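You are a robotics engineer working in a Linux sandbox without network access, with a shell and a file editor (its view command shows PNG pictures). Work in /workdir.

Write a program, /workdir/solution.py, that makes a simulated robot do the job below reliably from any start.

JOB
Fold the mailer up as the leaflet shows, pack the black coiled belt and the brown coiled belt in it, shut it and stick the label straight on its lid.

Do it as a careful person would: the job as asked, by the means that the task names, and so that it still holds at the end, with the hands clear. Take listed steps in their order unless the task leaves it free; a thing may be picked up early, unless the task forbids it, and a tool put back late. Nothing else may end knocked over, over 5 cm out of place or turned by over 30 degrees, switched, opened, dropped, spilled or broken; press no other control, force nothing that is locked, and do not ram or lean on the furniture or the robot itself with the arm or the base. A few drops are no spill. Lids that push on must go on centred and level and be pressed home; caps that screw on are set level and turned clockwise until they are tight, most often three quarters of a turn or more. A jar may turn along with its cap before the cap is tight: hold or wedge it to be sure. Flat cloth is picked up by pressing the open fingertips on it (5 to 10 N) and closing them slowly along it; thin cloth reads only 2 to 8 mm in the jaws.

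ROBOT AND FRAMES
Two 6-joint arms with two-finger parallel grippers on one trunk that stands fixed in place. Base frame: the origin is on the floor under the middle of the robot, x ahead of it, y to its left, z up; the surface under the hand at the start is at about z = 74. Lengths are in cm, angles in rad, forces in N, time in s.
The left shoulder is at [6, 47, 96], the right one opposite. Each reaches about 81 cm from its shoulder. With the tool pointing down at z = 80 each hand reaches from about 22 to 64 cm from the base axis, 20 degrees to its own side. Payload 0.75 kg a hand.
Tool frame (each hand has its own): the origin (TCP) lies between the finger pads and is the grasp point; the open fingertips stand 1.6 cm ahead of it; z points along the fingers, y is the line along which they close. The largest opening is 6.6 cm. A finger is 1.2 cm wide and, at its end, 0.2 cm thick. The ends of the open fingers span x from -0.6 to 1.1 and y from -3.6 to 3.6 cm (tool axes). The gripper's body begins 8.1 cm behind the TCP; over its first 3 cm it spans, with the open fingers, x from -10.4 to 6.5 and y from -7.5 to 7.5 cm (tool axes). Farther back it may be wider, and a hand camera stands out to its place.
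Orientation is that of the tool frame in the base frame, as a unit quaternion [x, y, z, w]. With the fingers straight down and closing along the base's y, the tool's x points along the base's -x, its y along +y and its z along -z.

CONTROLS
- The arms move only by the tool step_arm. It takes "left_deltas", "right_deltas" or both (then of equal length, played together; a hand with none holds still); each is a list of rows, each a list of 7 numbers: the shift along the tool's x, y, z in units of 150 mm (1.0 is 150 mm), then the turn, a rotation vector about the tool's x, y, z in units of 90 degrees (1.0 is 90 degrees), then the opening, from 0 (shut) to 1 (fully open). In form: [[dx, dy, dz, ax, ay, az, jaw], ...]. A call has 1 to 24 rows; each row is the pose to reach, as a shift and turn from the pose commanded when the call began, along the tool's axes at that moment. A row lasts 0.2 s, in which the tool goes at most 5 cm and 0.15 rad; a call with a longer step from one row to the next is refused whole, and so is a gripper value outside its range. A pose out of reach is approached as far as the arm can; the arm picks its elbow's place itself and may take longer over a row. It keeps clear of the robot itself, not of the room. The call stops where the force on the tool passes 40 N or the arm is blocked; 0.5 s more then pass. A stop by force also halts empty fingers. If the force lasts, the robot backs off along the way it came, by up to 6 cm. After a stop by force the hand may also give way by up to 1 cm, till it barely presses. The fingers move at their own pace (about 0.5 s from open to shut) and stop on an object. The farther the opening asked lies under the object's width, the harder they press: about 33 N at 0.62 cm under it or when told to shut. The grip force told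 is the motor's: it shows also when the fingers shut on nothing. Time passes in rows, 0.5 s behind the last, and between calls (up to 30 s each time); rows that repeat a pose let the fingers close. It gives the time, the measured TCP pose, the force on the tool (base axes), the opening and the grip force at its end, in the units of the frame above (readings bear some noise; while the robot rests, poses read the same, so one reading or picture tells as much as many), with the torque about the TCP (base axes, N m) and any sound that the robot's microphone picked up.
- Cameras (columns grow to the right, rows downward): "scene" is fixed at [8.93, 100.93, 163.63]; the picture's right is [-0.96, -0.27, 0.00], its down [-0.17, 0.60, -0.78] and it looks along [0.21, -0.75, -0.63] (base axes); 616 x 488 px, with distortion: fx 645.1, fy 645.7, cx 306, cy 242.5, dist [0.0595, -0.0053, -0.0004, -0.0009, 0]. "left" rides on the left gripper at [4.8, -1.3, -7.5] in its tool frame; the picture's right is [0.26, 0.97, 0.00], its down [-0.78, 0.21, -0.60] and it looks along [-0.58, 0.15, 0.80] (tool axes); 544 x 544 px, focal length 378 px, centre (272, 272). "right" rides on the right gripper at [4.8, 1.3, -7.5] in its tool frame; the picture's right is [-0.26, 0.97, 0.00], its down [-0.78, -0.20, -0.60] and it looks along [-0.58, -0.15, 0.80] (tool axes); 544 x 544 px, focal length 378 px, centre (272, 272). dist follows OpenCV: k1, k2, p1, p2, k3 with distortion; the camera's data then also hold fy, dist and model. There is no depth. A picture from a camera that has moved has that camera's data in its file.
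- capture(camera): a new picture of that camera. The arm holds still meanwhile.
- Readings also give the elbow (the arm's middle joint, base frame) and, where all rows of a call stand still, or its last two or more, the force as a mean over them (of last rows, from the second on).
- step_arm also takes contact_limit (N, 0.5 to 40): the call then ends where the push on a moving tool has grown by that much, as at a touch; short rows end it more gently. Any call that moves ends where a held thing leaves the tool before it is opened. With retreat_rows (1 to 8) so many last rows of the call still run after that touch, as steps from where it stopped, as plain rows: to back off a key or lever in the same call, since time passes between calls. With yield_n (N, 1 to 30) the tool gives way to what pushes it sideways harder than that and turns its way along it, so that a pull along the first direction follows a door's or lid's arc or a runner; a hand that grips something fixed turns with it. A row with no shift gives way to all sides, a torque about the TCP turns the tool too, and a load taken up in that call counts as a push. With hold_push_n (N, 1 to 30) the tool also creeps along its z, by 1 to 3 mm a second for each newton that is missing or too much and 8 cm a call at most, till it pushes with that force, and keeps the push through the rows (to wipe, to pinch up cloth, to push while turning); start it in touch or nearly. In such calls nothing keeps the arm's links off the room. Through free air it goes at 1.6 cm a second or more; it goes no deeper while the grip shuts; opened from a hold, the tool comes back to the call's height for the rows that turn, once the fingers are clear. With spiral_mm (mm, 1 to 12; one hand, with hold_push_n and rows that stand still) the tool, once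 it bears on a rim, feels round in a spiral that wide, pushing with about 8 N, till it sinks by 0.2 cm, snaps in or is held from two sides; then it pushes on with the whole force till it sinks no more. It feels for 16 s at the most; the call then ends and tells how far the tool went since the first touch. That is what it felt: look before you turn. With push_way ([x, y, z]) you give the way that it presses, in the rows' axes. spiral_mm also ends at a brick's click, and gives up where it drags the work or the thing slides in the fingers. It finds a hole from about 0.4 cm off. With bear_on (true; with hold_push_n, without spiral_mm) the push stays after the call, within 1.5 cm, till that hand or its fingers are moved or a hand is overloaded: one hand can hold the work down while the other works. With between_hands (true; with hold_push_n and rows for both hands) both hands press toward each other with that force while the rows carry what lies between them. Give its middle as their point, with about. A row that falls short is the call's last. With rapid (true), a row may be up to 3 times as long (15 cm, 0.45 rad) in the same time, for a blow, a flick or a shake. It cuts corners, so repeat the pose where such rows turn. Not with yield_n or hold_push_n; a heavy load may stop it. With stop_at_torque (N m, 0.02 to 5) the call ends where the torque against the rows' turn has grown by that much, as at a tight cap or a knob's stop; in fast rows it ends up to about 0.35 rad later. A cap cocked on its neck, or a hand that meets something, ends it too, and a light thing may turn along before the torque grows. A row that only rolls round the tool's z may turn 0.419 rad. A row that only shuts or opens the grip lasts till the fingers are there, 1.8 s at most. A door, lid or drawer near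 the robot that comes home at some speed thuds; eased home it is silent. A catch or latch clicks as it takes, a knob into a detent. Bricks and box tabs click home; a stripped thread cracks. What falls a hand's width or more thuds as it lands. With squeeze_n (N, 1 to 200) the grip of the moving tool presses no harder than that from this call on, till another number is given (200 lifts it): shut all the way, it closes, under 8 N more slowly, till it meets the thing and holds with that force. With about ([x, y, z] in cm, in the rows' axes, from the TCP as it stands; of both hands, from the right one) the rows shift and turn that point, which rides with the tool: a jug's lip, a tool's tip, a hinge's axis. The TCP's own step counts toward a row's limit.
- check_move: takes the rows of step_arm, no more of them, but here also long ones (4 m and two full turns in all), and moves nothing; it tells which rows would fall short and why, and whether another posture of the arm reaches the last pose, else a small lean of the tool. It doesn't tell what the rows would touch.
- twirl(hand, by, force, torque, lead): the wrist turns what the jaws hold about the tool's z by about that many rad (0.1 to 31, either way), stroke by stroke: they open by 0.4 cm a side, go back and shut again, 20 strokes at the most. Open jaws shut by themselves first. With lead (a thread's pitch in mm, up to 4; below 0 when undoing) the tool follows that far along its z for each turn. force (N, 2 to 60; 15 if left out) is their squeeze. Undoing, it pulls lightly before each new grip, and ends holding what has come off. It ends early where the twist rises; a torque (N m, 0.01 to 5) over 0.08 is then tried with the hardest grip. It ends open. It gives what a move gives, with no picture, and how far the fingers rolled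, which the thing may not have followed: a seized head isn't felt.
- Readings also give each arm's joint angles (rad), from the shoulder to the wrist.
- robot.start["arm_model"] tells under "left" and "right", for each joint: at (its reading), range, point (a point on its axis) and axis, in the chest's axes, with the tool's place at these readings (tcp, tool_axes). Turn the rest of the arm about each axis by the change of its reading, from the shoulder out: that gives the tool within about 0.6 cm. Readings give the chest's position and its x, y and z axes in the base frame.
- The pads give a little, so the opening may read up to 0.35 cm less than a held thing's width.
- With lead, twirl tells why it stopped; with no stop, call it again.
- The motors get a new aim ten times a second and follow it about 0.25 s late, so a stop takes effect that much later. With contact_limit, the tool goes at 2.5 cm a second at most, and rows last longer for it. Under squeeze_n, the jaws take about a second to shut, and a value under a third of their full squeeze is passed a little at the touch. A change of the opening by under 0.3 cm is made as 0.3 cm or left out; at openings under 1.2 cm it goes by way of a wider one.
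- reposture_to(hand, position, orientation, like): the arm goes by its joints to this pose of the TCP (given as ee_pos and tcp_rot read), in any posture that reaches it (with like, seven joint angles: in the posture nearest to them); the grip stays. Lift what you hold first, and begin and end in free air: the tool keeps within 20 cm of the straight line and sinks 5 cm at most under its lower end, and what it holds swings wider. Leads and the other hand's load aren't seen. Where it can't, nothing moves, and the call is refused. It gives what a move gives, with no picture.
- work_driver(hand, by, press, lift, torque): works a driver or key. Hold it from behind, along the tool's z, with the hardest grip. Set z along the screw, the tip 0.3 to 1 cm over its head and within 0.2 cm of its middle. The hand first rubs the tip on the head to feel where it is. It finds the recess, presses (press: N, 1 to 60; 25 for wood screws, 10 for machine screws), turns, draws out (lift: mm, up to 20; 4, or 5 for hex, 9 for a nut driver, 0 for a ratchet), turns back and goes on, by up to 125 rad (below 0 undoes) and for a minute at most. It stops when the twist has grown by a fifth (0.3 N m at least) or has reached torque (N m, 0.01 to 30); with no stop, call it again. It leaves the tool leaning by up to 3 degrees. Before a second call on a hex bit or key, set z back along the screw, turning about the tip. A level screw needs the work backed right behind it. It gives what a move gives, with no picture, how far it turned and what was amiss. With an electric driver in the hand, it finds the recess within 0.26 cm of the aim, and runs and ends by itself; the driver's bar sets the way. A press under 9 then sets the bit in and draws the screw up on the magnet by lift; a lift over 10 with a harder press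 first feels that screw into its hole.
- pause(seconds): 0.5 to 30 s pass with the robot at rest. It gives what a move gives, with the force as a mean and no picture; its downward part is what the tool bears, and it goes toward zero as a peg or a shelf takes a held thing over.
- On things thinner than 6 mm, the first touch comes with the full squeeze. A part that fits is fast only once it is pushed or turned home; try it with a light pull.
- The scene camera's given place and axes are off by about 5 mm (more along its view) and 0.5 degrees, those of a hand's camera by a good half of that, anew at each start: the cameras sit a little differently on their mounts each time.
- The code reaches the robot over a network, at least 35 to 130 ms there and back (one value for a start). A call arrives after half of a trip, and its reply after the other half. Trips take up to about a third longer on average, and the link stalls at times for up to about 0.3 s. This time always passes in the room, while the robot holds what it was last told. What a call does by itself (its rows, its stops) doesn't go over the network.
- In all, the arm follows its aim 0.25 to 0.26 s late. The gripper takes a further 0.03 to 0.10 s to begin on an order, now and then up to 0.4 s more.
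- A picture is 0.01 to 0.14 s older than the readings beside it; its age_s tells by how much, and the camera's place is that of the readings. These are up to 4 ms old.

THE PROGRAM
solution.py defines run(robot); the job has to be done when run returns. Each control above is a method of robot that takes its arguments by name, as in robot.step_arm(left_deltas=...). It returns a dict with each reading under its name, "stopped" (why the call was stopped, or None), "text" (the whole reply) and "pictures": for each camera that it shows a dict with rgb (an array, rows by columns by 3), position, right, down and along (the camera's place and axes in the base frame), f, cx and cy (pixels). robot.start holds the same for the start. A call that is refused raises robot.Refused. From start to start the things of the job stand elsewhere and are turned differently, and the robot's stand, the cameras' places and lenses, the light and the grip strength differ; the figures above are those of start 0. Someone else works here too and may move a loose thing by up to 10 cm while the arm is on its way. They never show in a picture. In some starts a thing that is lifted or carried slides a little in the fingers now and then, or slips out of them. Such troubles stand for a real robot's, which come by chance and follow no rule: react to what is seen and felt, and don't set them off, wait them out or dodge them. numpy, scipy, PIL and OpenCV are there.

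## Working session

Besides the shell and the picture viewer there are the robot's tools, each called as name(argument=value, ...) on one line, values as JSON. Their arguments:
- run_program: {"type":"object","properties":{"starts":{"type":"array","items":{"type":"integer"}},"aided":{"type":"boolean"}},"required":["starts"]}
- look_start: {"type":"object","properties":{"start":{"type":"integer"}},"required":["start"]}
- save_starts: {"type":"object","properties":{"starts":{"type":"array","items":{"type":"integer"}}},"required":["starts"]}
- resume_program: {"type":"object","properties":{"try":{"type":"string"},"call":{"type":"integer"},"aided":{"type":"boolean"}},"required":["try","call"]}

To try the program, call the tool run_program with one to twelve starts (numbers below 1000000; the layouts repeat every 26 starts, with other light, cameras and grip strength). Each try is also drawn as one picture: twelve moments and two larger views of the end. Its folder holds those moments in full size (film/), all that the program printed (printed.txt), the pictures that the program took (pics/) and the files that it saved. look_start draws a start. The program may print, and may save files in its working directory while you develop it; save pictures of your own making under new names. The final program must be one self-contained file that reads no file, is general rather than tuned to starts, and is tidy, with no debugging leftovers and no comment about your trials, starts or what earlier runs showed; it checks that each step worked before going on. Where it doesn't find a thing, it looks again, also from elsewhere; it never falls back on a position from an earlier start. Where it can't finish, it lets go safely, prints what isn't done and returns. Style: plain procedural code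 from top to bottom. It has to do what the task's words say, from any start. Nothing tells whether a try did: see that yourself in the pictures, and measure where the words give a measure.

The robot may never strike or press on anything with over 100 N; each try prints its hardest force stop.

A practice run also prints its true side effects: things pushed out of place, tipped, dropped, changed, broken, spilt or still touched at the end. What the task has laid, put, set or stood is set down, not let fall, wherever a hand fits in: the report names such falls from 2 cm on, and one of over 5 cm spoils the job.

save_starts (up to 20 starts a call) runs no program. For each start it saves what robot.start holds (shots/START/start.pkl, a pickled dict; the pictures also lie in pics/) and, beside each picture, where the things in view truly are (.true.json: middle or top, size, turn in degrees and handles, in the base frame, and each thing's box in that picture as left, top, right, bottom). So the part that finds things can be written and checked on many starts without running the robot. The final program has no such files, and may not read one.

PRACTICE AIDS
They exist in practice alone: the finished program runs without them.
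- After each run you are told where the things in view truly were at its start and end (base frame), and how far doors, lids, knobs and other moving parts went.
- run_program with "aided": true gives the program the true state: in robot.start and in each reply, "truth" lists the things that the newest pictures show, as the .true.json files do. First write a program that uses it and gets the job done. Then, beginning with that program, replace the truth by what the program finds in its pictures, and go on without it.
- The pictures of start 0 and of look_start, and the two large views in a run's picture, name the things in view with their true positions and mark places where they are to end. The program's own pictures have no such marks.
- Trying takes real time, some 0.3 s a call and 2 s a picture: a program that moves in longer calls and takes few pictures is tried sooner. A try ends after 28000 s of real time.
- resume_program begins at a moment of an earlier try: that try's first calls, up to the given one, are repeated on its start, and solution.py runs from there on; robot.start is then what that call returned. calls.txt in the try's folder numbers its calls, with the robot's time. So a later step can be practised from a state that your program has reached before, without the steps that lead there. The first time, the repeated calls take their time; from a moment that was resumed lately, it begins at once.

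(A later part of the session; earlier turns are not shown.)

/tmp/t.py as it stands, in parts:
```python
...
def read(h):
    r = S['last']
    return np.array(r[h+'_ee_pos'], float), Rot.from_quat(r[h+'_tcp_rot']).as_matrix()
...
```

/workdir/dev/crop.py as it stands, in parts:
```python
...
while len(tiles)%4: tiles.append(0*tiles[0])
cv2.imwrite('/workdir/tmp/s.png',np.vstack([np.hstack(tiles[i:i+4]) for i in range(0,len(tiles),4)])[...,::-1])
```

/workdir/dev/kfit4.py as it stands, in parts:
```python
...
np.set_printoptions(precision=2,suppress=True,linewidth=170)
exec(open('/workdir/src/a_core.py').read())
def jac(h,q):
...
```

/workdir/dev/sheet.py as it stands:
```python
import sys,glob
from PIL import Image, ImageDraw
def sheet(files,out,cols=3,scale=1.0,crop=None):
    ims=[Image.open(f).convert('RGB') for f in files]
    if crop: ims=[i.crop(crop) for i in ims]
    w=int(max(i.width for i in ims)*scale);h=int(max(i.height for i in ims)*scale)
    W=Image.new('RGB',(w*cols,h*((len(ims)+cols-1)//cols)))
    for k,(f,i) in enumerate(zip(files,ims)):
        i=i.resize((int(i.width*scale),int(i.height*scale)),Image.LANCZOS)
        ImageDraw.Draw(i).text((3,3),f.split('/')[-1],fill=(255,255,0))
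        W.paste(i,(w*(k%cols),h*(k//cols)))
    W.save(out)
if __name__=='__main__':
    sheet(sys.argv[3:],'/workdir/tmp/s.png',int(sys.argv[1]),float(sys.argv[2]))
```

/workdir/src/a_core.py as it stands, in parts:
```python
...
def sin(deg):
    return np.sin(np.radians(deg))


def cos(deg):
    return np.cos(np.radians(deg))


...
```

```bash
cd /workdir && cat src/z_dev.py dev/dry.py dev/e11.py dev/e14.py build.sh
```

```text
import pickle, time
from scipy.spatial import cKDTree
np.set_printoptions(precision=2, suppress=True, linewidth=160)
LOG, MOVES, WARNED = [], [], set()
NAMES = {'front': 'front wall', 'back': 'back wall', 'lid': 'lid', 'tuck': 'tuck flap'}
for _h in HANDS:
    NAMES.update({_h + ' ' + a: _h + ' ' + b for a, b in (('front ear', 'front ear'), ('back ear', 'back ear'), ('wing', 'lid wing'), ('outer', 'outer wall'), ('top', 'wall top'), ('inner', 'inner wall'))})
def dry(): return 'DRY' in globals()
def warn(kind, who, *rest):
    if (kind, who, S.get('tag')) not in WARNED: print('  !!', kind, S.get('tag'), who, *rest)
    WARNED.add((kind, who, S.get('tag')))
def keep(view, reply):
    if reply.get('truth'): S['truth'] = reply['truth']
    LOG.append(dict(name=view['name'], rgb=reply['pictures'][view['name']]['rgb'], view={k: v for k, v in view.items() if k not in ('rgb', 'grey', 'warm')}, fold=dict(S['fold']),
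                    truth=reply.get('truth'), box=np.array(S.get('box', [0, 0, 0])), tag=S.get('tag'), t=S['reply']['time_s'], hands={h: (*true_pose(h), S['reply'][h+'_finger_gap']/GAP) for h in HANDS}))
def note(reply):
    MOVES.append({h: dict(sent=S[h]['sent'], read=read_pose(h), F=reply[h+'_contact_force'], T=reply[h+'_torque'], goal=tuple(S[h]['goal']), true=true_pose(h), stopped=reply['stopped'] or any('out of reach' in k for k in reply), way=S[h]['way'].copy(), tag=S.get('tag')) for h in HANDS})
    if reply.get('truth'): S['truth'] = reply['truth']
    for k in reply:
        if k not in S['robot'].start and not any(w in k for w in ('mean force', 'joints allow', 'truth', 'stops so far')):
            if 'reach' in k: warn('REACH', k[:5], str(reply[k])[:120], 't=%.0f' % reply['time_s'])
            else: print('  **', S.get('tag'), 't=%.0f' % reply['time_s'], k, ':', str(reply[k])[:90])
def T():
    return {t['name']: t for t in S.get('truth') or S['robot'].start.get('truth') or []}
def now(name):
    return T().get('mailer ' + NAMES[name], {}).get('now', np.nan)
def true_box():
    m = T()['mailer']; return np.array([*m['centre'][:2], np.radians(m['yaw'] + 90)])
def short(n): return ''.join(w[0] for w in n.split()) if ' ' in n else n
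def angles(tag='', cams=(), take=False):
    """print the true angles; take: adopt them and the box pose"""
    if not S.get('truth') or dry(): return
    seen = dict(T())
    for c in cams:
        look(c); seen.update(T())
    m = seen.get('mailer'); f = {n: seen['mailer ' + k]['now'] for n, k in NAMES.items() if 'mailer ' + k in seen}
    g = S.get('gauge', np.array([0.24, -0.27, -0.003]))
    print(tag, 't=%.0f' % S['reply']['time_s'], '(%.1f %.1f %.1f y%d t%d)' % (*to_box(m['centre'] + np.r_[g[:2], 0]), m['yaw'] + 90 - np.degrees(S['box'][2]), m['tilt']) if m else '',
          ' '.join('%s=%.0f' % (short(n), a) for n, a in f.items() if abs(a) > 0.9))
    if take:
        S['fold'].update(f)
        if m: S['box'] = np.array([*m['centre'][:2], np.radians(m['yaw'] + 90)]) + g
def force(h):
    return mirror(h) @ box_axes().T @ np.array(S['reply'][h + '_contact_force'])
def save_state(name):
    d = {k: (dict(v, goal=tuple(v['goal'])) if k in HANDS else v) for k, v in S.items() if k not in ('robot', 'reply')}
    pickle.dump(d, open(name + '.pkl', 'wb'))
    print('STATE', name, 'at time', S['reply']['time_s'])
def load_state(path):
    S.update(pickle.load(open(path, 'rb')))
    for h in HANDS: S[h]['goal'] = Pose(*S[h]['goal'])
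def dump():
    pickle.dump(LOG, open('log.pkl', 'wb')); pickle.dump(MOVES, open('moves.pkl', 'wb'))
def _frustum(a, b, d=0.8):
    a, b = np.array(a, float), np.array(b, float); out = []
    n = max(2, int(abs(a[4] - b[4]) / d) + 1)
    for k, t in enumerate(np.linspace(0, 1, n)):
        x0, x1, y0, y1, z = a + t * (b - a)
        xs = np.linspace(x0, x1, max(2, int(abs(x1 - x0) / d) + 1)); ys = np.linspace(y0, y1, max(2, int(abs(y1 - y0) / d) + 1))
        out += [(x, y, z) for i, x in enumerate(xs) for j, y in enumerate(ys) if k in (0, n - 1) or i in (0, len(xs) - 1) or j in (0, len(ys) - 1)]
    return np.array(out)
_FING = np.vstack([_frustum((-0.17, 0.79, 0, 0.2, 1.65), (-0.6, 1.1, 0, 0.35, 0.6), 0.5), _frustum((-0.6, 1.1, 0, 0.35, 0.6), (-2.8, 2.8, 0, 2.6, -5), 0.5), _frustum((-2.8, 2.8, 0, 2.6, -5), (-2.8, 2.8, 0, 2.6, -7.4))])
_BODY = np.vstack([_frustum((-2.6, 2.6, -7.6, 7.6, -7.4), (-2.6, 2.6, -7.6, 7.6, -10.3)), _frustum((2.6, 6.5, -3, 3, -7), (2.6, 6.5, -3, 3, -9.5)),
                   _frustum((-11, -2.6, -2.2, 2.2, -9.5), (-11, -2.6, -2.2, 2.2, -13.5)), _frustum((-3.2, 3.2, -3.2, 3.2, -10.3), (-3.2, 3.2, -3.2, 3.2, -23), 1.2)])
def hand_local(jaw):
    f = _FING + [0, jaw * GAP / 2, 0]
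    return np.vstack([f, f * [1, -1, 1], _BODY])
def hand_cloud(pose):
    return hand_local(pose.jaw) @ pose.R.T + pose.p
def _panel_points(name):
    poly = np.array(PANELS[name][3], np.float32); lo, hi = poly.min(0), poly.max(0)
    g = np.stack(np.meshgrid(*[np.linspace(a, b, int((b - a) / 0.4) + 2) for a, b in zip(lo, hi)]), -1).reshape(-1, 2)
    g = g[[cv2.pointPolygonTest(poly, tuple(map(float, q)), True) > -0.05 for q in g]]
    return np.c_[g, np.full(len(g), CARD / 2)]
_PANEL_POINTS = {n: _panel_points(n) for n in PANELS}
def box_cloud(fold, skip=()):
    names = [n for n in PANELS if n not in skip]
    return np.vstack([folded(n, _PANEL_POINTS[n], fold) for n in names]), np.concatenate([[n] * len(_PANEL_POINTS[n]) for n in names])
OBST = []
def obstacle_gap(c):
    best = (9, None)
    for name, centre, yaw, half, top in OBST:
        q = abs((c[:, :2] - centre) @ rot(2, yaw)[:2, :2])
        side = np.linalg.norm(q, axis=1) - half if np.isscalar(half) else np.linalg.norm(np.maximum(q - half, 0), axis=1)
        d = np.hypot(np.maximum(side, 0), np.maximum(c[:, 2] - TABLE - top, 0))
        if d.min() < best[0]: best = (d.min(), name, d.argmin())
    return best
def check_path(h, path):
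    if not dry(): return
    for pose in path[::-1][::2]:
        d = obstacle_gap(hand_cloud(pose))
        if d[0] < 0.8: warn('OBST', h + ' ' + d[1], round(d[0], 1), 'tool point', hand_local(pose.jaw)[d[2]], 'tcp', pose.p); break
    if 'box' in S:
        d = obstacle_gap(placed(box_cloud(S['fold'])[0], S['box']))
        if d[0] < 0.5: warn('OBST', 'mailer ' + d[1], round(d[0], 1))
    if OTHER[h] in HELD: HELD[OTHER[h]]['hand'] += [hand_cloud(p) for p in path[::-1][::2]]; HELD[OTHER[h]]['box'].append(placed(box_cloud(S['fold'])[0], S['box']))
    s = [slack(h, p, R) for p, R, *j in path]
    if min(s) < 0:
        p, R, *j = path[int(np.argmin(s))]; warn('SLACK', h, round(min(s), 2), p, inverse(h, p, R))
    tree = cKDTree(hand_cloud(S[OTHER[h]]['goal'])); worst = (9, None); low = 9; near = 99; hit = (9, None, None)
    boxed = 'box' in S and not S.pop('checked', False)
    if boxed: pts, names = box_cloud(S['fold'], S.get('moving', ())); box = cKDTree(placed(pts, S['box']))
    for pose in path[::-1][::2]:
        loc = hand_local(pose.jaw); c = loc @ pose.R.T + pose.p; d = tree.query(c, distance_upper_bound=3)[0]
        if d.min() < worst[0]: worst = (d.min(), loc[d.argmin()])
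        low = min(low, c[-len(_BODY):, 2].min() - TABLE); near = min(near, np.r_[c[c[:, 2] < 86, 0], 99].min())
        if boxed:
            m = loc[:, 2] < -1.0; d, k = box.query(c[m], distance_upper_bound=2)
            if d.min() < hit[0]: hit = (d.min(), loc[m][d.argmin()], names[k[d.argmin()]], to_box(pose.p))
    if worst[0] < 0.9: warn('HANDS', h, round(worst[0], 1), 'at tool point', worst[1])
    if low < 0.8: warn('LOW', h, round(low, 1))
    if near < 16.5: warn('BODY', h, round(near, 1))
    if hit[0] < 0.55: warn('BOX', h + ' ' + hit[2], round(hit[0], 1), 'tool point', hit[1], 'tcp', hit[3])
def check_fold(h, pose, fold, skip=()):
    S['checked'] = True
    if not dry(): return
    if OTHER[h] in HELD: HELD[OTHER[h]]['box'].append(placed(box_cloud(fold)[0], S['box']))
    for g, ps, sk in ((h, pose, skip), (OTHER[h], S[OTHER[h]]['goal'], ())):
        pts, names = box_cloud(fold, sk); loc = hand_local(ps.jaw); loc = loc[loc[:, 2] < -1.0]
        d, k = cKDTree(placed(pts, S['box'])).query(loc @ ps.R.T + ps.p, distance_upper_bound=2)
        if d.min() < 0.55: warn('BOX', g + ' ' + names[k[d.argmin()]], round(d.min(), 1), 'tool point', loc[d.argmin()], 'tcp', to_box(ps.p), {short(n): round(a) for n, a in fold.items() if a})
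HELD = {}
def held(h, x, y, R):
    if dry(): HELD[h] = dict(x=x, y=y, R=R, tag=S.get('tag'), hand=[], box=[placed(box_cloud(S['fold'])[0], S['box'])], region=S.pop('region', None))
def _thin(c, d=0.35):
    c = np.vstack(c); return c[np.unique(np.round(c / d).astype(np.int64) @ np.array([1, 4001, 16008001]), return_index=True)[1]]
def unheld(h):
    d = HELD.pop(h, None)
    if not d or not d['hand'] or d['tag'] not in OPT: return
    hand = cKDTree(_thin(d['hand'])); box = _thin(d['box']); box = cKDTree(box[box[:, 2] > TABLE + 0.5] if (box[:, 2] > TABLE + 0.5).any() else box - 50)
    loc = hand_local(0.0)[::2]; body = loc[:, 2] < -7
    def score(x, y, R, floor=-9):
        p = at(h, [x, y, 0.4], R); sl = min(slack(h, p.p, p.R), slack(h, p.p + 8 * Z, p.R)); c = loc @ p.R.T + p.p
        low = c[body, 2].min() - TABLE; near = np.r_[c[c[:, 2] < 86, 0], 99].min()
        if min(sl * 10, low, near - 15.5) <= floor: return -9, None
        a = hand.query(c, distance_upper_bound=4)[0].min(); b = box.query(c, distance_upper_bound=4)[0].min()
        return min(sl * 10, low, near - 15.5, a, b), 'slack %.2f low %.1f x %.0f hand %.1f box %.1f' % (sl, low, near, a, b)
    print('  !! OPT', d['tag'], 'now', score(d['x'], d['y'], d['R'])[1])
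    xs, ys = d['region'] or ([d['x']], [d['y']]); out = []; best = 0.3
    for x in xs:
        for y in ys:
            for lx in range(-40, 31, 10):
                for ly in range(-10, 56, 8):
                    for c in range(-180, 180, 20):
                        v, t = score(x, y, leaning(lx, ly, c), best * 0.7)
                        if t: out.append((min(v, 3) - 0.004 * np.hypot(lx, ly), x, y, lx, ly, c, t)); best = max(best, min(v, 3))
    for i, o in enumerate(sorted(out, reverse=True)[:5]): print('  !! OPT', d['tag'], i, '%.1f' % o[0], '%g, %g, leaning(%d, %d, %d)' % o[1:6], o[6])
OPT = ()
"""dry run: python3 dev/dry.py STATE.pkl | START   (runs solution.py on an ideal robot; prints path warnings)"""
import sys, pickle, numpy as np, os, builtins
from scipy.spatial.transform import Rotation
os.makedirs('/workdir/tmp/dry', exist_ok=True)
arg = sys.argv[1] if sys.argv[1].isdigit() else os.path.abspath(sys.argv[1])
src = open('/workdir/solution.py').read()
class Fake:
    class Refused(Exception): pass
    def __init__(s):
        s.start = pickle.load(open('/workdir/shots/%s/start.pkl' % (arg if arg.isdigit() else 20), 'rb'))
        s.r = dict(s.start); s.pose = {}; s.n = 0; s.pics = 0
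        for h in ('left', 'right'):
            s.pose[h] = (np.array(s.r[h + '_ee_pos']), Rotation.from_quat(s.r[h + '_tcp_rot']).as_matrix())
        if arg.isdigit():
            import json, glob
            s.r['truth'] = [t for f in glob.glob('/workdir/shots/%s/pics/*.true.json' % arg) for t in (lambda d: d if isinstance(d, list) else d['things'])(json.load(open(f)))]
        else:
            d = pickle.load(open(arg, 'rb'))
            for h in ('left', 'right'): s.pose[h] = d[h]['sent']; s.r[h + '_finger_gap'] = d[h]['goal'][2] * 6.59
            s.r['truth'] = d.get('truth')
        s.start = s.reply()
    def reply(s):
        for h in ('left', 'right'):
            s.r[h + '_ee_pos'] = list(s.pose[h][0]); s.r[h + '_tcp_rot'] = list(Rotation.from_matrix(s.pose[h][1]).as_quat())
        s.r['stopped'] = None
        return dict(s.r)
    def step_arm(s, **k):
        s.n += 1
        for h in ('left', 'right'):
            rows = k.get(h + '_deltas')
            if rows:
                p, R = s.pose[h]; a = np.array(rows); prev = np.zeros(7)
                for r in a:
                    if np.linalg.norm(r[:3] - prev[:3]) * 15 > 5 * (3 if k.get('rapid') else 1) or (Rotation.from_rotvec(prev[3:6] * np.pi / 2).inv() * Rotation.from_rotvec(r[3:6] * np.pi / 2)).magnitude() > 0.15 * (3 if k.get('rapid') else 1): print('  !! REFUSED', h)
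                    prev = r
                s.pose[h] = (p + R @ a[-1, :3] * 15, R @ Rotation.from_rotvec(a[-1, 3:6] * np.pi / 2).as_matrix()); s.r[h + '_finger_gap'] = a[-1, 6] * 6.59; n = len(a)
        s.r['time_s'] += 0.2 * n + 0.6
        return s.reply()
    def capture(s, camera):
        s.pics += 1; return s.reply()
    def pause(s, seconds): s.r['time_s'] += seconds; return s.reply()
os.chdir('/workdir/tmp/dry')
G = {'__name__': 'sol'}
seen = set()
def quiet(*a, **k):
    t = ' '.join(str(x) for x in a)
    if t.startswith('  !!'):
        key = ' '.join(t.split()[:5] if 'SLACK' not in t else t.split()[:4])
        if key in seen: return
        seen.add(key)
    if t.startswith('  !!') or len(sys.argv) > 2: builtins.print(*a, **k)
G['print'] = quiet
exec(compile(src, 'solution.py', 'exec'), G)
G['dump'] = lambda: None; G['DRY'] = True; G['OPT'] = os.environ.get('OPT', '').split(',')
import json, glob, re
n = arg if arg.isdigit() else int(re.search(r'start(\d+)', arg).group(1)) % 26
seen_things = {(t['name'], round(t['centre'][0])): t for f in glob.glob('/workdir/shots/%s/pics/*.true.json' % n) for t in (lambda d: d if isinstance(d, list) else d['things'])(json.load(open(f))) if 'centre' in t}
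for t in seen_things.values():
    c = np.array(t['centre'][:2])
    if t['name'] == 'coiled belt': G['OBST'].append(('belt', c, 0, 3.0, 1.8))
    if t['name'] == 'label':
        a = np.radians(t['yaw'] + 90); u = np.array([np.cos(a), np.sin(a)]); G['OBST'].append(('feeder', c + 3.2 * u, a, np.array([7.3, 5.9]), 7.6))
r = Fake(); G['run'](r); [G['unheld'](h) for h in G['HANDS']]; print('dry: calls', r.n, 'pics', r.pics, 'time', round(r.r['time_s']))
def run(robot):
    begin(robot)
    load_state('/workdir/runs/044_start20/s2.pkl'); h='left'
    S['tag']='ears'; S['region']=([-2,-1,0],[5,6,7])
    hold('right',-0.8,7,leaning(-10,42,103),force=28)
    for w in ('back','front'):
        S['tag']=w+' ear'; fold_ear(h,w)
    S['tag']='righting'; right_front_wall(h); right_back_wall(h)
    angles('ears',('scene','left'),take=True); save_state('s3')
    S['tag']='lift'; lift_side_wall(h); save_state('s4')
    S['tag']='roll'; roll_side_wall('left'); angles('side',('scene','left'),take=True); save_state('s5')
    dump()
def run(robot):
    begin(robot)
    load_state('/workdir/runs/053_start20/s1.pkl'); h='left'
    S['tag']='press'
    R=leaning(-8,0,-90); S['moving']=('left top','left inner','left outer')
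    move(**{h:[at(h,[-0.5,8.4,8.5],R,0.4),at(h,[-0.5,8.4,8.5],R,0.0)]})
    move(step=0.4,**{h:at(h,[-0.5,8.4,6.2],R)}); print(tip(h),force(h))
    for f in (6,12,20,28):
        move(**{h:at(h,[-0.5,8.4,6.2],R,push=-f*Z)}); angles('f%d'%f,(h,)); print(tip(h),force(h))
    print(S['reply']['text'][-600:])
    lift_off(h,6); angles('after',(h,'scene'),take=True); save_state('s1')
    dump()
#!/bin/bash
cd /workdir; cat src/[a-y]_*.py src/z_dev.py $1 > solution.py; python3 -c "import ast;ast.parse(open('/workdir/solution.py').read())"
```

```bash
cd /workdir && cat src/b_vision.py src/c_setup.py; ls runs/053_start20 runs/053_start20/pics | head -80; cat runs/053_start20/printed.txt
```

```text
# ---------------------------------------------------------------- cameras

MOUNT = np.array([4.82, -1.28, -7.48]), turn([-0.5436, -0.4184, 1.264])
FINGER_OUTLINES = (np.array([(100, 171.5), (149, 165), (154.8, 166.5), (152.5, 200), (128, 245)]),
                   np.array([(440, 254), (393.5, 225.5), (391, 225.3), (376.5, 253), (385, 303)]))
HALF_OUTLINE = np.array([
    (-9.97, 0), (-10.1, 0.52), (-10.5, 0.92), (-11.0, 1.05), (-11.0, 8.48), (-10.78, 8.5), (-10.63, 10.7),
    (-9.25, 13.05), (-5.9, 13.05), (-5.5, 12.7), (-5.25, 12.7), (-5.25, 14.6), (-4.85, 14.6), (-4.55, 20.8),
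    (-0.9, 20.8), (-0.75, 21.15), (0.75, 21.15), (0.9, 20.8), (4.55, 20.8), (4.85, 14.6), (5.25, 14.6),
    (5.25, 12.7), (5.5, 12.7), (5.9, 13.05), (9.25, 13.05), (10.63, 10.7), (10.78, 8.5), (11.25, 7.75),
    (11.65, 9.2), (12.25, 10.1), (13.0, 10.9), (14.1, 11.75), (15.4, 12.55), (18.4, 12.55), (20.05, 7.75),
    (20.85, 7.75), (20.85, 7.2), (24.2, 7.2), (25.0, 7.0), (25.6, 6.55), (26.0, 5.9), (26.1, 5.3), (26.1, 0)])
OUTLINE = np.vstack([HALF_OUTLINE, (HALF_OUTLINE * [1, -1])[-2:0:-1]])


def mount(h, cal):
    """Place and axes of a hand's camera in its tool frame."""
    c, R = MOUNT
    if h == 'right':
        c, R = c * [1, -1, 1], np.diag([1, -1, 1]) @ R @ np.diag([-1, 1, 1])
    return c + cal[6:9], turn(cal[9:12]) @ R


def place_camera(view, cal):
    """Set a hand picture's camera from its joint readings and a calibration."""
    p, R = forward(view['name'], view['q'] + joint_error(cal, view['q']))
    c, axes = mount(view['name'], cal)
    view['place'], view['axes'] = p + R @ c, R @ axes


def look(name):
    """A new picture with its camera, a grey image and a measure of how card-coloured it is."""
    reply = S['robot'].capture(camera=name)
    pic = reply['pictures'][name]
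    rgb = cv2.GaussianBlur(pic['rgb'].astype(np.float32), (0, 0), 0.8)
    view = dict(name=name, rgb=rgb, grey=rgb.mean(2), warm=rgb[..., 0] - rgb[..., 2],
                f=np.array([pic['f'], pic.get('fy', pic['f'])]), centre=np.array([pic['cx'], pic['cy']]) - 0.5,
                dist=pic.get('dist'), place=np.array(pic['position']),
                axes=np.column_stack([pic['right'], pic['down'], pic['along']]))
    if name in HANDS:
        view['q'] = read_joints(name)
        view['jaw'] = S['reply'][name + '_finger_gap'] / GAP
        place_camera(view, S[name]['cal'])
    keep(view, reply)
    return view


def project(view, points):
    Q = (points - view['place']) @ view['axes']
    xy = Q[..., :2] / np.maximum(Q[..., 2:], 1e-3)
    if view['dist'] is not None:
        k1, k2, p1, p2, k3 = view['dist']
        xy = np.clip(xy, -1.5, 1.5)
        x, y = xy[..., 0], xy[..., 1]
        r2 = x * x + y * y
        g = 1 + r2 * (k1 + r2 * (k2 + r2 * k3))
        xy = np.stack([x * g + 2 * p1 * x * y + p2 * (r2 + 2 * x * x),
                       y * g + p1 * (r2 + 2 * y * y) + 2 * p2 * x * y], -1)
    return view['centre'] + view['f'] * xy


def sample(image, uv, order=1):
    return map_coordinates(image, [uv[..., 1], uv[..., 0]], order=order, mode='constant')


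def placed(points, box):
    return points @ rot(2, box[2]).T + [box[0], box[1], TABLE]


def along_outline(polygon, step, shortest):
    """Points along a clockwise polygon with their outward normals."""
    points, normals = [], []
    for a, b in zip(polygon, np.roll(polygon, -1, 0)):
        length = np.linalg.norm(b - a)
        if length >= shortest:
            d = (b - a) / length
            n = max(1, int((length - 0.3) / step))
            for t in (np.arange(n) + 0.5) / n:
                points.append([*(a + d * (0.15 + t * (length - 0.3))), CARD])
                normals.append([-d[1], d[0], 0])
    return np.array(points), np.array(normals)


RIM, RIM_OUT = along_outline(OUTLINE, 0.35, 0.9)


def find_edges(view, points, outward, reach):
    """Near each model point, where the card's colour ends: usable ones, pixels, pixel normals."""
    u = project(view, points)
    t = project(view, points + 0.05 * np.cross([0, 0, 1], outward)) - u
    n = np.column_stack([t[:, 1], -t[:, 0]]) / (np.linalg.norm(t, axis=1, keepdims=True) + 1e-9)
    n *= np.sign(((project(view, points + 0.05 * outward) - u) * n).sum(1))[:, None]
    s = np.arange(-reach - 1.5, reach + 1.6, 0.5)
    profile = sample(view['warm'], u[:, None] + s[None, :, None] * n[:, None])
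    drop, s = profile[:, :-6] - profile[:, 6:], s[3:-3]
    k = np.clip((drop * (1 - 0.3 * (s / reach) ** 2)).argmax(1), 1, len(s) - 2)
    a, b, c = (drop[np.arange(len(k)), k + d] for d in (-1, 0, 1))
    edge = u + (s[k] + 0.25 * np.clip((a - c) / np.minimum(a - 2 * b + c, -1e-6), -1, 1))[:, None] * n
    inside = sample(view['grey'], edge - 4 * n)
    good = ((b > 0.09 * inside) & (inside > 25) & (sample(view['grey'], edge + 9 * n) > 0.5 * inside)
            & ((points - view['place']) @ view['axes'][:, 2] > 3))
    return good, edge, n


def match_blank(view, box):
    """Match the flat blank's outline in one picture whose camera may be some degrees off."""
    view = dict(view)
    points, outward = placed(RIM, box), RIM_OUT @ rot(2, box[2]).T
    share = view['warm'] / (view['grey'] + 20)
    card = (share > 0.17).astype(np.float32)
    bare = ((share < 0.12) & (view['grey'] > 50)).astype(np.float32)
    axes, best = view['axes'], (-1, None)
    for a in np.radians(np.arange(-8, 8.1)):
        for b in np.radians(np.arange(-8, 8.1)):
            view['axes'] = axes @ turn([a, b, 0])
            score = (sample(card, project(view, points - 0.6 * outward), 0)
                     * sample(bare, project(view, points + 0.6 * outward), 0)).sum()
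            best = max(best, (score, view['axes']), key=lambda x: x[0])
    view['axes'] = best[1]
    for reach in (30, 22, 15, 10, 6, 4, 3):
        good, edge, n = find_edges(view, points, outward, reach)
        if good.sum() < 30:
            return None
        axes, place = view['axes'], view['place']

        def misfit(v):
            view['axes'], view['place'] = axes @ turn(v[:3]), place + v[3:]
            return np.r_[((project(view, points[good]) - edge[good]) * n[good]).sum(1), v[3:] * reach / 12]
        left = misfit(least_squares(misfit, np.zeros(6), loss='cauchy', f_scale=reach / 5).x)[:-3]
    close = np.flatnonzero(good)[abs(left) < 1.5]
    if len(close) < 50 or len(close) < 0.7 * good.sum():
        return None
    return RIM[close], edge[close], n[close]


def find_fingertips(h, views):
    """The pixels of the two open fingertips, from pictures with different backgrounds."""
    grey = np.minimum(np.mean([v['grey'] for v in views], 0), 110)
    if h == 'right':
        grey = grey[:, ::-1]
    found = []
    for sign, outline in zip((1, -1), FINGER_OUTLINES):
        points, normals = [], []
        for a, b in zip(outline[:-1], outline[1:]):
            length = np.linalg.norm(b - a)
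            if length > 10:
                d = (b - a) / length
                points += [a + d * t for t in np.linspace(3, length - 3, 12)]
                normals += [sign * np.array([d[1], -d[0]])] * 12
        shift = np.zeros(2)
        for span in (np.arange(-40, 41.0), np.arange(-1, 1.01, 0.1)):
            shifts = shift + np.stack(np.meshgrid(span, span), -1).reshape(-1, 2)
            uv, n = shifts[:, None] + np.array(points), 1.2 * np.array(normals)
            contrast = (sample(grey, uv + n) - sample(grey, uv - n)).reshape(len(shifts), 3, -1).mean(2)
            shift = shifts[np.sqrt(np.maximum(contrast, 0)).sum(1).argmax()]
        found.append(outline[2:4].mean(0) + shift)
    if h == 'right':
        found = [[grey.shape[1] - 1 - u, v] for u, v in found[::-1]]
    return np.array(found)


def fit_arms(views):
    """Joint offsets and camera mounts of both arms, and the blank's place, from its outline."""
    tips = {h: find_fingertips(h, [v for v in views if v['name'] == h]) for h in HANDS}
    views = [v for v in views if v['match'] is not None]
    spread = np.r_[[0.03] * 6, [0.3] * 3, [0.006] * 3, [0.008] * 2]
    scale = np.r_[spread, spread, 2, 2, 0.1]
    start = np.r_[np.zeros(28), S['box']]
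    start[[13, 27]] = 0.01

    def misfit(v):
        cal = {'left': v[:14], 'right': v[14:28]}
        parts = [(v - start) / scale]
        for view in views:
            place_camera(view, cal[view['name']])
            points, edge, n = view['match']
            parts.append(((project(view, placed(points, v[28:])) - edge) * n).sum(1) / 3)
        for h in HANDS:
            place, axes = mount(h, cal[h])
            ends = np.array([[TIP_X, -3.28, TIP_Z], [TIP_X, 3.28, TIP_Z]])
            parts.append((project({**views[0], 'place': place, 'axes': axes}, ends) - tips[h]).ravel() / 0.7)
        return np.concatenate(parts)
    fit = least_squares(misfit, start, x_scale=scale, loss='soft_l1')
    S['left']['cal'], S['right']['cal'], S['box'] = fit.x[:14], fit.x[14:28], fit.x[28:]
    return 3 * np.median(abs(misfit(fit.x)[31:]))


# ---------------------------------------------------------------- getting ready

def park_pose(h):
    return Pose(np.array([27.0, 36.0 * SIDE[h], 101.0]), DOWN, 1.0)


def viewing_pose(h, target, distance, lean, roll):
    """A pose whose camera looks at a point, the fingers leaning by (x, y) and rolled."""
    R = frame([lean[0], lean[1], -1], [-sin(roll), cos(roll), 0])
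    return Pose(target - R @ (np.array([4.8, 0, -7.5]) + distance * unit([-0.42, 0, 0.9])), R, 1.0)


def calibration_poses(h):
    """Some well spread poses from which the hand sees much of the blank's outline."""
    rng = np.random.default_rng(0)
    poses = []
    while len(poses) < 250:
        target = to_base([rng.uniform(-3, 16), rng.uniform(-11, 11), 0])
        pose = viewing_pose(h, target, rng.uniform(20, 32), rng.uniform(-0.7, 0.7, 2), rng.uniform(-100, 100))
        p, R = pose[:2]
        if (slack(h, p, R) > 0.15 and abs(inverse(h, p, R)[3]) < 1.3 and 86 < p[2] < 98 and 27 < p[0] < 50
                and (p - 20 * R[:, 2])[0] > 26):
            poses.append(pose)
    joints = np.array([inverse(h, pose.p, pose.R) for pose in poses]) * [2, 2, 1.5, 1, 1, 0.6]
    chosen = [int(np.argmin(np.linalg.norm(joints - joints.mean(0), axis=1)))]
    while len(chosen) < 7:
        chosen.append(int(np.argmax(np.linalg.norm(joints[:, None] - joints[chosen], axis=2).min(1))))
    return [poses[i] for i in sorted(chosen, key=lambda i: joints[i, 5])]


def calibrate():
    views = []
    for h in HANDS:
        for pose in calibration_poses(h):
            move(step=4, **{h: pose})
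            views.append(look(h))
            views[-1]['match'] = match_blank(views[-1], S['box'])
        move(step=4, **{h: park_pose(h)})
    misfit = fit_arms(views)
    print('calibrated', misfit, [0 if v['match'] is None else len(v['match'][0]) for v in views], S['box'])
    for h in HANDS:
        S[h]['goal'] = Pose(*forward(h, S[h]['q'] + joint_error(S[h]['cal'], S[h]['q'])), 1.0)
        print(h, np.degrees(S[h]['cal'][:6]), S[h]['cal'][6:9], np.degrees(S[h]['cal'][9:]))


runs/053_start20:
calls.txt
film
film.png
log.pkl
moves.pkl
pics
printed.txt
s1.pkl
solution.py

runs/053_start20/pics:
245_left.json
245_left.png
250_left.json
250_left.png
252_left.json
252_left.png
254_left.json
254_left.png
256_left.json
256_left.png
258_left.json
258_left.png
260_left.json
260_left.png
262_left.json
262_left.png
264_left.json
264_left.png
266_left.json
266_left.png
267_scene.json
267_scene.png
270_scene.json
270_scene.png
271_left.json
271_left.png
up t=404 (0.2 -0.2 0.1 y-1 t0) front=84 lfe=96 lbe=94 lw=2 lo=91 lt=25 li=23 rfe=-10 rbe=-1
over t=407 (0.2 -0.2 0.1 y-1 t0) front=84 lfe=89 lbe=91 lw=2 lo=88 lt=85 li=37 rfe=-10 rbe=-1
down t=409 (0.2 -0.2 0.1 y-1 t0) front=84 lfe=89 lbe=89 lo=89 lt=86 li=71 rfe=-10 rbe=-1
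gap 1.9 1.98 t=410 (0.2 -0.2 0.1 y-1 t0) front=84 lfe=89 lbe=89 lo=89 lt=87 li=78 rfe=-10 rbe=-1
gap 1.5 1.75 t=412 (0.2 -0.2 0.1 y-1 t0) front=84 lfe=89 lbe=89 lo=89 lt=81 li=86 rfe=-10 rbe=-1
gap 1.2 1.31 t=414 (0.2 -0.2 0.1 y-1 t0) front=84 lfe=89 lbe=89 lo=89 lt=72 li=102 rfe=-10 rbe=-1
soft 1.31 t=416 (0.2 -0.2 0.1 y-1 t0) front=84 lfe=89 lbe=89 lo=89 lt=72 li=102 rfe=-10 rbe=-1
dragged 1.27 t=417 (0.2 -0.2 0.1 y-1 t0) front=84 back=82 lfe=89 lbe=89 lo=90 lt=70 li=107 rfe=-10 rbe=-1
squeezed t=419 (0.2 -0.2 0.1 y-1 t0) front=84 back=82 lfe=90 lbe=90 lo=90 lt=69 li=111 rfe=-10 rbe=-1
0.82
side t=422 (0.2 -0.2 0.1 y-1 t0) front=84 lfe=90 lbe=90 lw=2 lo=90 lt=70 li=109 rfe=-10 rbe=-1
STATE s1 at time 422.0
```

```bash
cd /workdir && ls runs | tail -50 | tr '\n' ' '; cat > dev/rect.py <<'EOF'
"""rect.py log.pkl x0 x1 y0 y1 z scale [indices] : top-down rectified crops in the box frame"""
import sys, pickle, numpy as np, cv2
G={}
exec(''.join(open('/workdir/src/%s'%f).read() for f in ('a_core.py','b_vision.py')),G)
L=pickle.load(open(sys.argv[1],'rb')); x0,x1,y0,y1,z,sc=map(float,sys.argv[2:8])
idx=[int(a) for a in sys.argv[8:]] or range(len(L))
st=None
import os
cal=os.environ.get('CAL'); 
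if cal: st=pickle.load(open(cal,'rb'))
out=[]
for i in idx:
    e=L[i]; v=dict(e['view']); box=e['box']
    if st:
        box=st['box']
        if v['name'] in ('left','right'): G['place_camera'](v,st[v['name']]['cal'])
    xs=np.arange(x1,x0,-1/sc); ys=np.arange(y1,y0,-1/sc)
    P=np.stack([*np.meshgrid(xs,ys,indexing='ij'),np.full((len(xs),len(ys)),z)],-1)
    uv=G['project'](v,G['placed'](P,box)).astype(np.float32)
    im=cv2.remap(e['rgb'],uv[...,0],uv[...,1],cv2.INTER_CUBIC)[...,::-1].copy()
    if im.mean()<10: continue
    for y in np.arange(np.ceil(y0),y1): cv2.line(im,(int((y1-y)*sc),0),(int((y1-y)*sc),12),(0,0,255)); cv2.putText(im,'%g'%y,(int((y1-y)*sc)+2,22),0,0.4,(0,0,255))
    for x in np.arange(np.ceil(x0),x1): cv2.line(im,(0,int((x1-x)*sc)),(12,int((x1-x)*sc)),(255,0,0)); cv2.putText(im,'%g'%x,(14,int((x1-x)*sc)+4),0,0.4,(255,0,0))
    cv2.putText(im,'%d %s'%(i,v['name']),(30,im.shape[0]-5),0,0.45,(0,255,0))
    out.append(im)
cols=max(1,1500//out[0].shape[1])
while len(out)%cols: out.append(out[0]*0)
cv2.imwrite('/workdir/tmp/s.png',np.vstack([np.hstack(out[i:i+cols]) for i in range(0,len(out),cols)]))
EOF
CAL=runs/011_start20/cal.pkl python3 dev/rect.py runs/011_start20/log.pkl -2.5 2.5 6.5 10 0.28 70
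```

```text
010_start20 010_start23 010_start6 011_start20 012_start20 013_start20 013_start3 014_start20 015_start20 016_start20 017_start20 018_start20 019_start20 020_start20 021_start20 022_start20 023_start20 024_start20 025_start20 026_start20 027_start20 028_start20 029_start20 030_start20 031_start20 032_start20 033_start20 034_start20 035_start20 036_start20 037_start20 038_start20 039_start20 040_start20 041_start20 042_start20 043_start20 044_start20 045_start20 046_start20 047_start16 047_start23 047_start9 048_start20 049_start20 050_start20 051_start20 052_start20 053_start20 054_start20 Traceback (most recent call last):
  File "/workdir/dev/rect.py", line 5, in <module>
    L=pickle.load(open(sys.argv[1],'rb')); x0,x1,y0,y1,z,sc=map(float,sys.argv[2:8])
                  ~~~~^^^^^^^^^^^^^^^^^^
FileNotFoundError: [Errno 2] No such file or directory: 'runs/011_start20/log.pkl'
```

```bash
cd /workdir && ls runs/011_start20 runs/047_start16; python3 dev/rect.py runs/047_start16/log.pkl -2.5 2.5 6.5 10 0.28 70 2>&1 | tail -3;  CAL=runs/047_start16/cal.pkl python3 dev/rect.py runs/047_start16/log.pkl -2.5 2.5 6.5 10 0.28 70
```

```text
runs/011_start20:
cal.pkl
calls.txt
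film
film.png
pics
printed.txt
solution.py

runs/047_start16:
cal.pkl
calls.txt
film
film.png
log.pkl
moves.pkl
pics
printed.txt
solution.py
```

View /workdir/tmp/s.png

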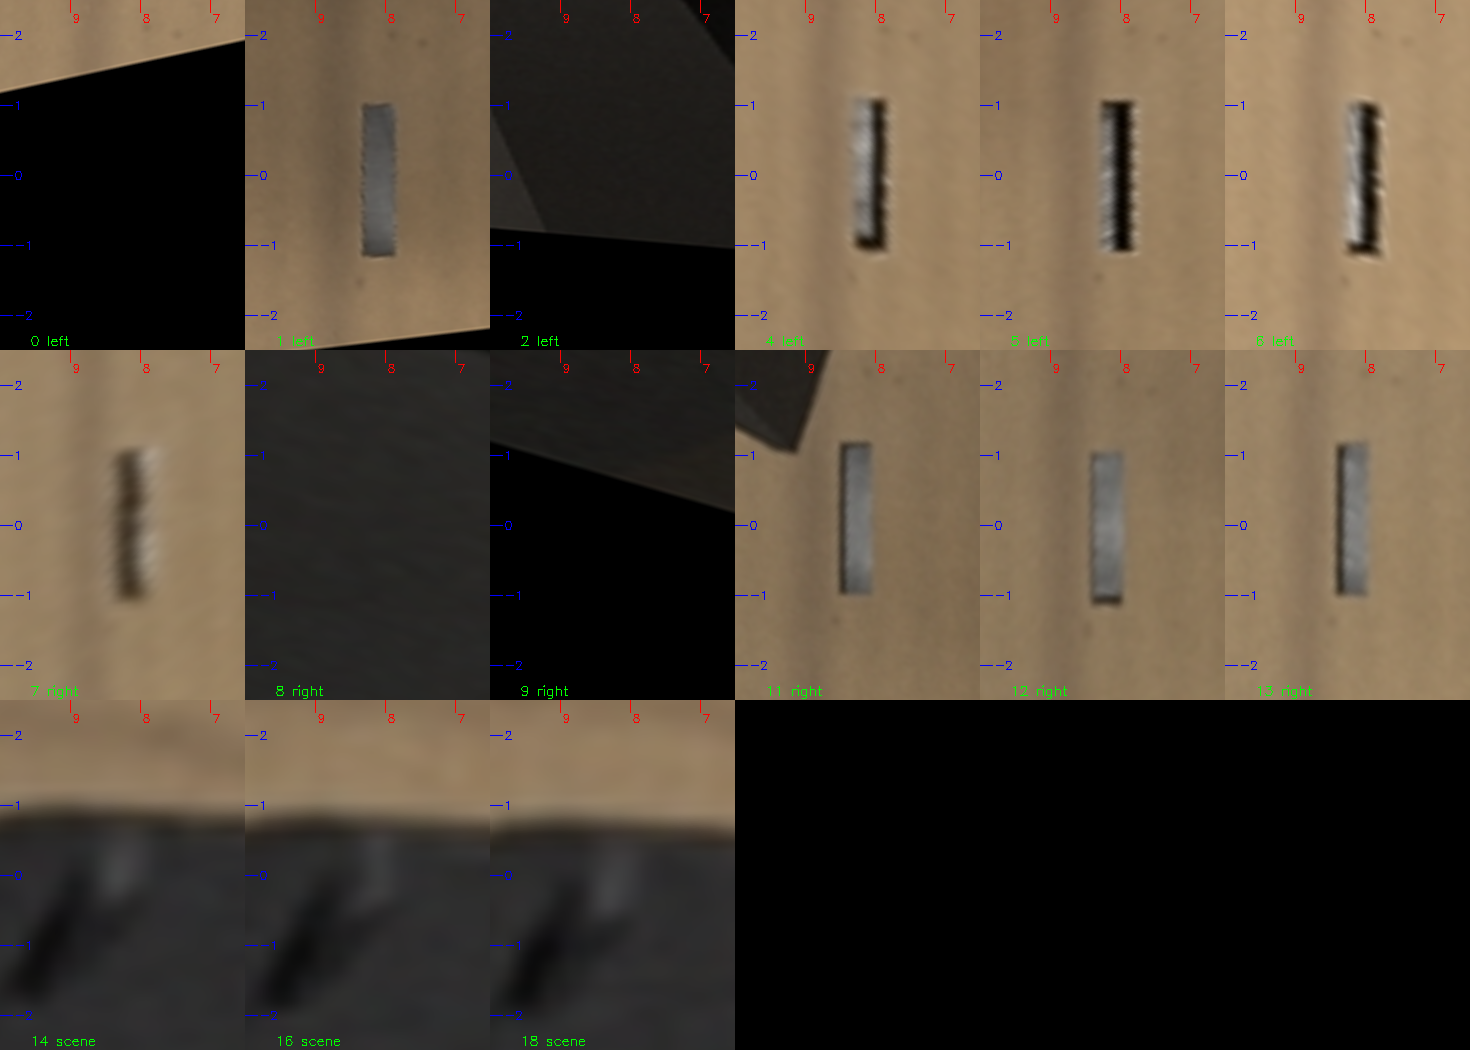

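```bash
cd /workdir && cat > dev/foot.py <<'EOF'
import sys, pickle, numpy as np
L=pickle.load(open(sys.argv[1],'rb')); s=sys.argv[2] if len(sys.argv)>2 else 'left'
for i,e in enumerate(L):
    T={t['name']:t for t in e['truth'] or []}
    try: o,t,n=[T['mailer %s %s'%(s,k)]['now'] for k in ('outer wall','wall top','inner wall')]
    except KeyError: continue
    a=np.radians([o,o+t,o+t+n]); y=8.82+np.cumsum([5.91,0.67,6.0]*np.cos(a)); z=0.14+np.cumsum([5.91,0.67,6.0]*np.sin(a))
    print(i,e['name'],'t=%.1f'%e['t'],o,t,n,'hinge %.2f %.2f foot %.2f %.2f'%(y[1],z[1],y[2],z[2]),'gap %.2f'%(e['hands'][s][2]*6.59))
if len(sys.argv)>3:
    for k,t in T.items(): print(t)
EOF
python3 dev/foot.py runs/053_start20/log.pkl left v | cut -c1-420; python3 dev/foot.py runs/052_start20/log.pkl | tail -8;  python3 dev/foot.py runs/054_start20/log.pkl
```

```text
0 left t=404.5 90.9 24.6 23.4 hinge 8.44 6.65 foot 3.92 10.60 gap 6.37
1 left t=406.8 88.3 85.1 36.9 hinge 8.33 6.12 foot 3.15 3.10 gap 4.35
2 left t=409.3 88.7 86.3 70.9 hinge 8.29 6.11 foot 5.84 0.63 gap 2.49
3 left t=410.5 88.9 86.8 78.1 hinge 8.27 6.10 foot 6.59 0.34 gap 1.98
4 left t=412.0 89.1 81.4 85.9 hinge 8.25 6.16 foot 6.84 0.33 gap 1.75
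5 left t=413.5 89.4 71.9 101.7 hinge 8.25 6.26 foot 7.52 0.31 gap 1.31
6 left t=415.5 89.4 71.7 102.2 hinge 8.25 6.27 foot 7.55 0.31 gap 1.31
7 left t=417.2 89.6 69.8 106.6 hinge 8.23 6.29 foot 7.82 0.30 gap 1.27
8 left t=419.0 90.0 69.2 110.9 hinge 8.19 6.29 foot 8.20 0.29 gap 0.82
9 scene t=419.0 90.0 69.2 110.9 hinge 8.19 6.29 foot 8.20 0.29 gap 0.82
10 scene t=422.0 89.8 69.5 109.0 hinge 8.21 6.29 foot 8.04 0.29 gap 2.62
11 left t=422.0 89.8 69.5 109.0 hinge 8.21 6.29 foot 8.04 0.29 gap 2.62
{'name': 'mailer', 'centre': [40.5, 0.3, 74.1], 'size': [17.6, 10.3, 0.3], 'yaw': -94.0, 'tilt': 0, 'foot_top_z': [74.0, 74.3]}
{'name': 'coiled belt', 'centre': [31.9, 36.9, 74.9], 'size': [5.6, 5.2, 1.8], 'yaw': 130.0, 'tilt': 0, 'foot_top_z': [74.0, 75.8]}
{'name': 'mailer inside', 'top': [40.9, 0.3, 74.3], 'size': [13.2, 7.6], 'yaw': -94.0}
{'name': 'label', 'centre': [37.5, -29.2, 81.5], 'size': [6.0, 8.0, 0.0], 'yaw': -101.0, 'tilt': 0, 'foot_top_z': [81.5, 81.6]}
{'name': 'mailer right outer wall', 'centre': [39.6, -11.5, 74.2], 'moves': 'turns', 'axis': [-1.0, 0.07, 0.0], 'pivot': [39.9, -8.5, 74.1], 'now': 0.1, 'shut_open': [90.0, 0.0]}
{'name': 'mailer left wall top', 'centre': [41.1, 8.8, 80.2], 'moves': 'turns', 'axis': [1.0, -0.07, 0.0], 'pivot': [41.2, 9.1, 80.1], 'now': 69.5, 'shut_open': [90.0, 0.0]}
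{'name': 'mailer right front ear', 'centre': [33.9, -9.9, 76.9], 'handles': [[33.5, -11.6, 76.5]], 'moves': 'turns', 'axis': [-0.1, 0.01, 0.99], 'pivot': [34.4, -7.8, 77.2], 'now': -10.2, 'shut_open': [90.0, 0.0]}
{'name': 'mailer right back ear', 'centre': [45.3, -10.8, 76.9], 'handles': [[45.1, -12.5, 76.5]], 'moves': 'turns', 'axis': [-0.13, 0.01, -0.99], 'pivot': [45.4, -8.6, 77.1], 'now': -1.1, 'shut_open': [90.0, 0.0]}
{'name': 'mailer left front ear', 'centre': [38.0, 9.0, 77.2], 'handles': [[39.7, 8.9, 77.0]], 'moves': 'turns', 'axis': [0.1, -0.01, -0.99], 'pivot': [35.7, 9.2, 77.2], 'now': 89.5, 'shut_open': [90.0, 0.0]}
{'name': 'mailer right wall top', 'centre': [39.4, -14.7, 74.2], 'moves': 'turns', 'axis': [-1.0, 0.07, 0.0], 'pivot': [39.4, -14.4, 74.2], 'now': -0.1, 'shut_open': [90.0, 0.0]}
{'name': 'mailer left inner wall', 'centre': [41.1, 8.4, 77.4], 'handles': [[41.1, 8.4, 75.3]], 'moves': 'turns', 'axis': [1.0, -0.07, 0.0], 'pivot': [41.1, 8.5, 80.3], 'now': 109.0, 'shut_open': [90.0, 0.0]}
{'name': 'mailer left outer wall', 'centre': [41.2, 9.1, 77.1], 'moves': 'turns', 'axis': [1.0, -0.07, 0.0], 'pivot': [41.2, 9.1, 74.1], 'now': 89.8, 'shut_open': [90.0, 0.0]}
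{'name': 'mailer left back ear', 'centre': [44.4, 8.6, 77.2], 'handles': [[42.7, 8.7, 77.1]], 'moves': 'turns', 'axis': [0.13, -0.01, 0.99], 'pivot': [46.7, 8.4, 77.1], 'now': 89.5, 'shut_open': [90.0, 0.0]}
{'name': 'mailer front wall', 'centre': [35.1, 0.7, 77.1], 'moves': 'turns', 'axis': [0.07, 1.0, 0.0], 'pivot': [35.4, 0.7, 74.1], 'now': 84.0, 'shut_open': [90.0, 0.0]}
{'name': 'mailer left lid wing', 'centre': [47.7, 9.6, 85.0], 'handles': [[47.9, 11.7, 86.0]], 'moves': 'turns', 'axis': [0.11, -0.01, 0.99], 'pivot': [47.6, 7.5, 84.8], 'now': 1.5, 'shut_open': [90.0, 0.0]}
8 left t=381.4 90.5 14.9 22.8 hinge 8.59 6.70 foot 4.88 11.41 gap 4.03
10 left t=404.3 90.9 24.9 23.5 hinge 8.44 6.65 foot 3.89 10.57 gap 6.37
11 left t=406.5 87.6 85.7 36.5 hinge 8.40 6.12 foot 3.20 3.14 gap 4.35
12 left t=408.5 88.6 86.0 70.8 hinge 8.30 6.11 foot 5.80 0.66 gap 2.58
13 left t=410.1 90.0 68.8 111.2 hinge 8.20 6.29 foot 8.20 0.29 gap 0.84
14 scene t=410.1 90.0 68.8 111.2 hinge 8.20 6.29 foot 8.20 0.29 gap 0.84
15 scene t=412.7 51.6 46.7 58.8 hinge 12.39 5.43 foot 6.87 7.77 gap 2.62
16 left t=412.7 51.6 46.7 58.8 hinge 12.39 5.43 foot 6.87 7.77 gap 2.62
0 left t=426.3 90.4 68.7 109.7 hinge 8.15 6.29 foot 8.03 0.29 gap 0.00
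1 left t=427.3 90.4 68.8 109.6 hinge 8.15 6.29 foot 8.03 0.29 gap 0.00
2 left t=428.5 90.2 69.0 109.3 hinge 8.17 6.29 foot 8.02 0.29 gap 0.00
3 left t=429.7 90.3 69.0 109.4 hinge 8.16 6.29 foot 8.03 0.29 gap 0.00
```

```bash
cd /workdir && python3 dev/sheet.py 3 0.9 runs/053_start20/pics/{252,256,260,264,266,271}_left.png
```

```text
(no output)
```

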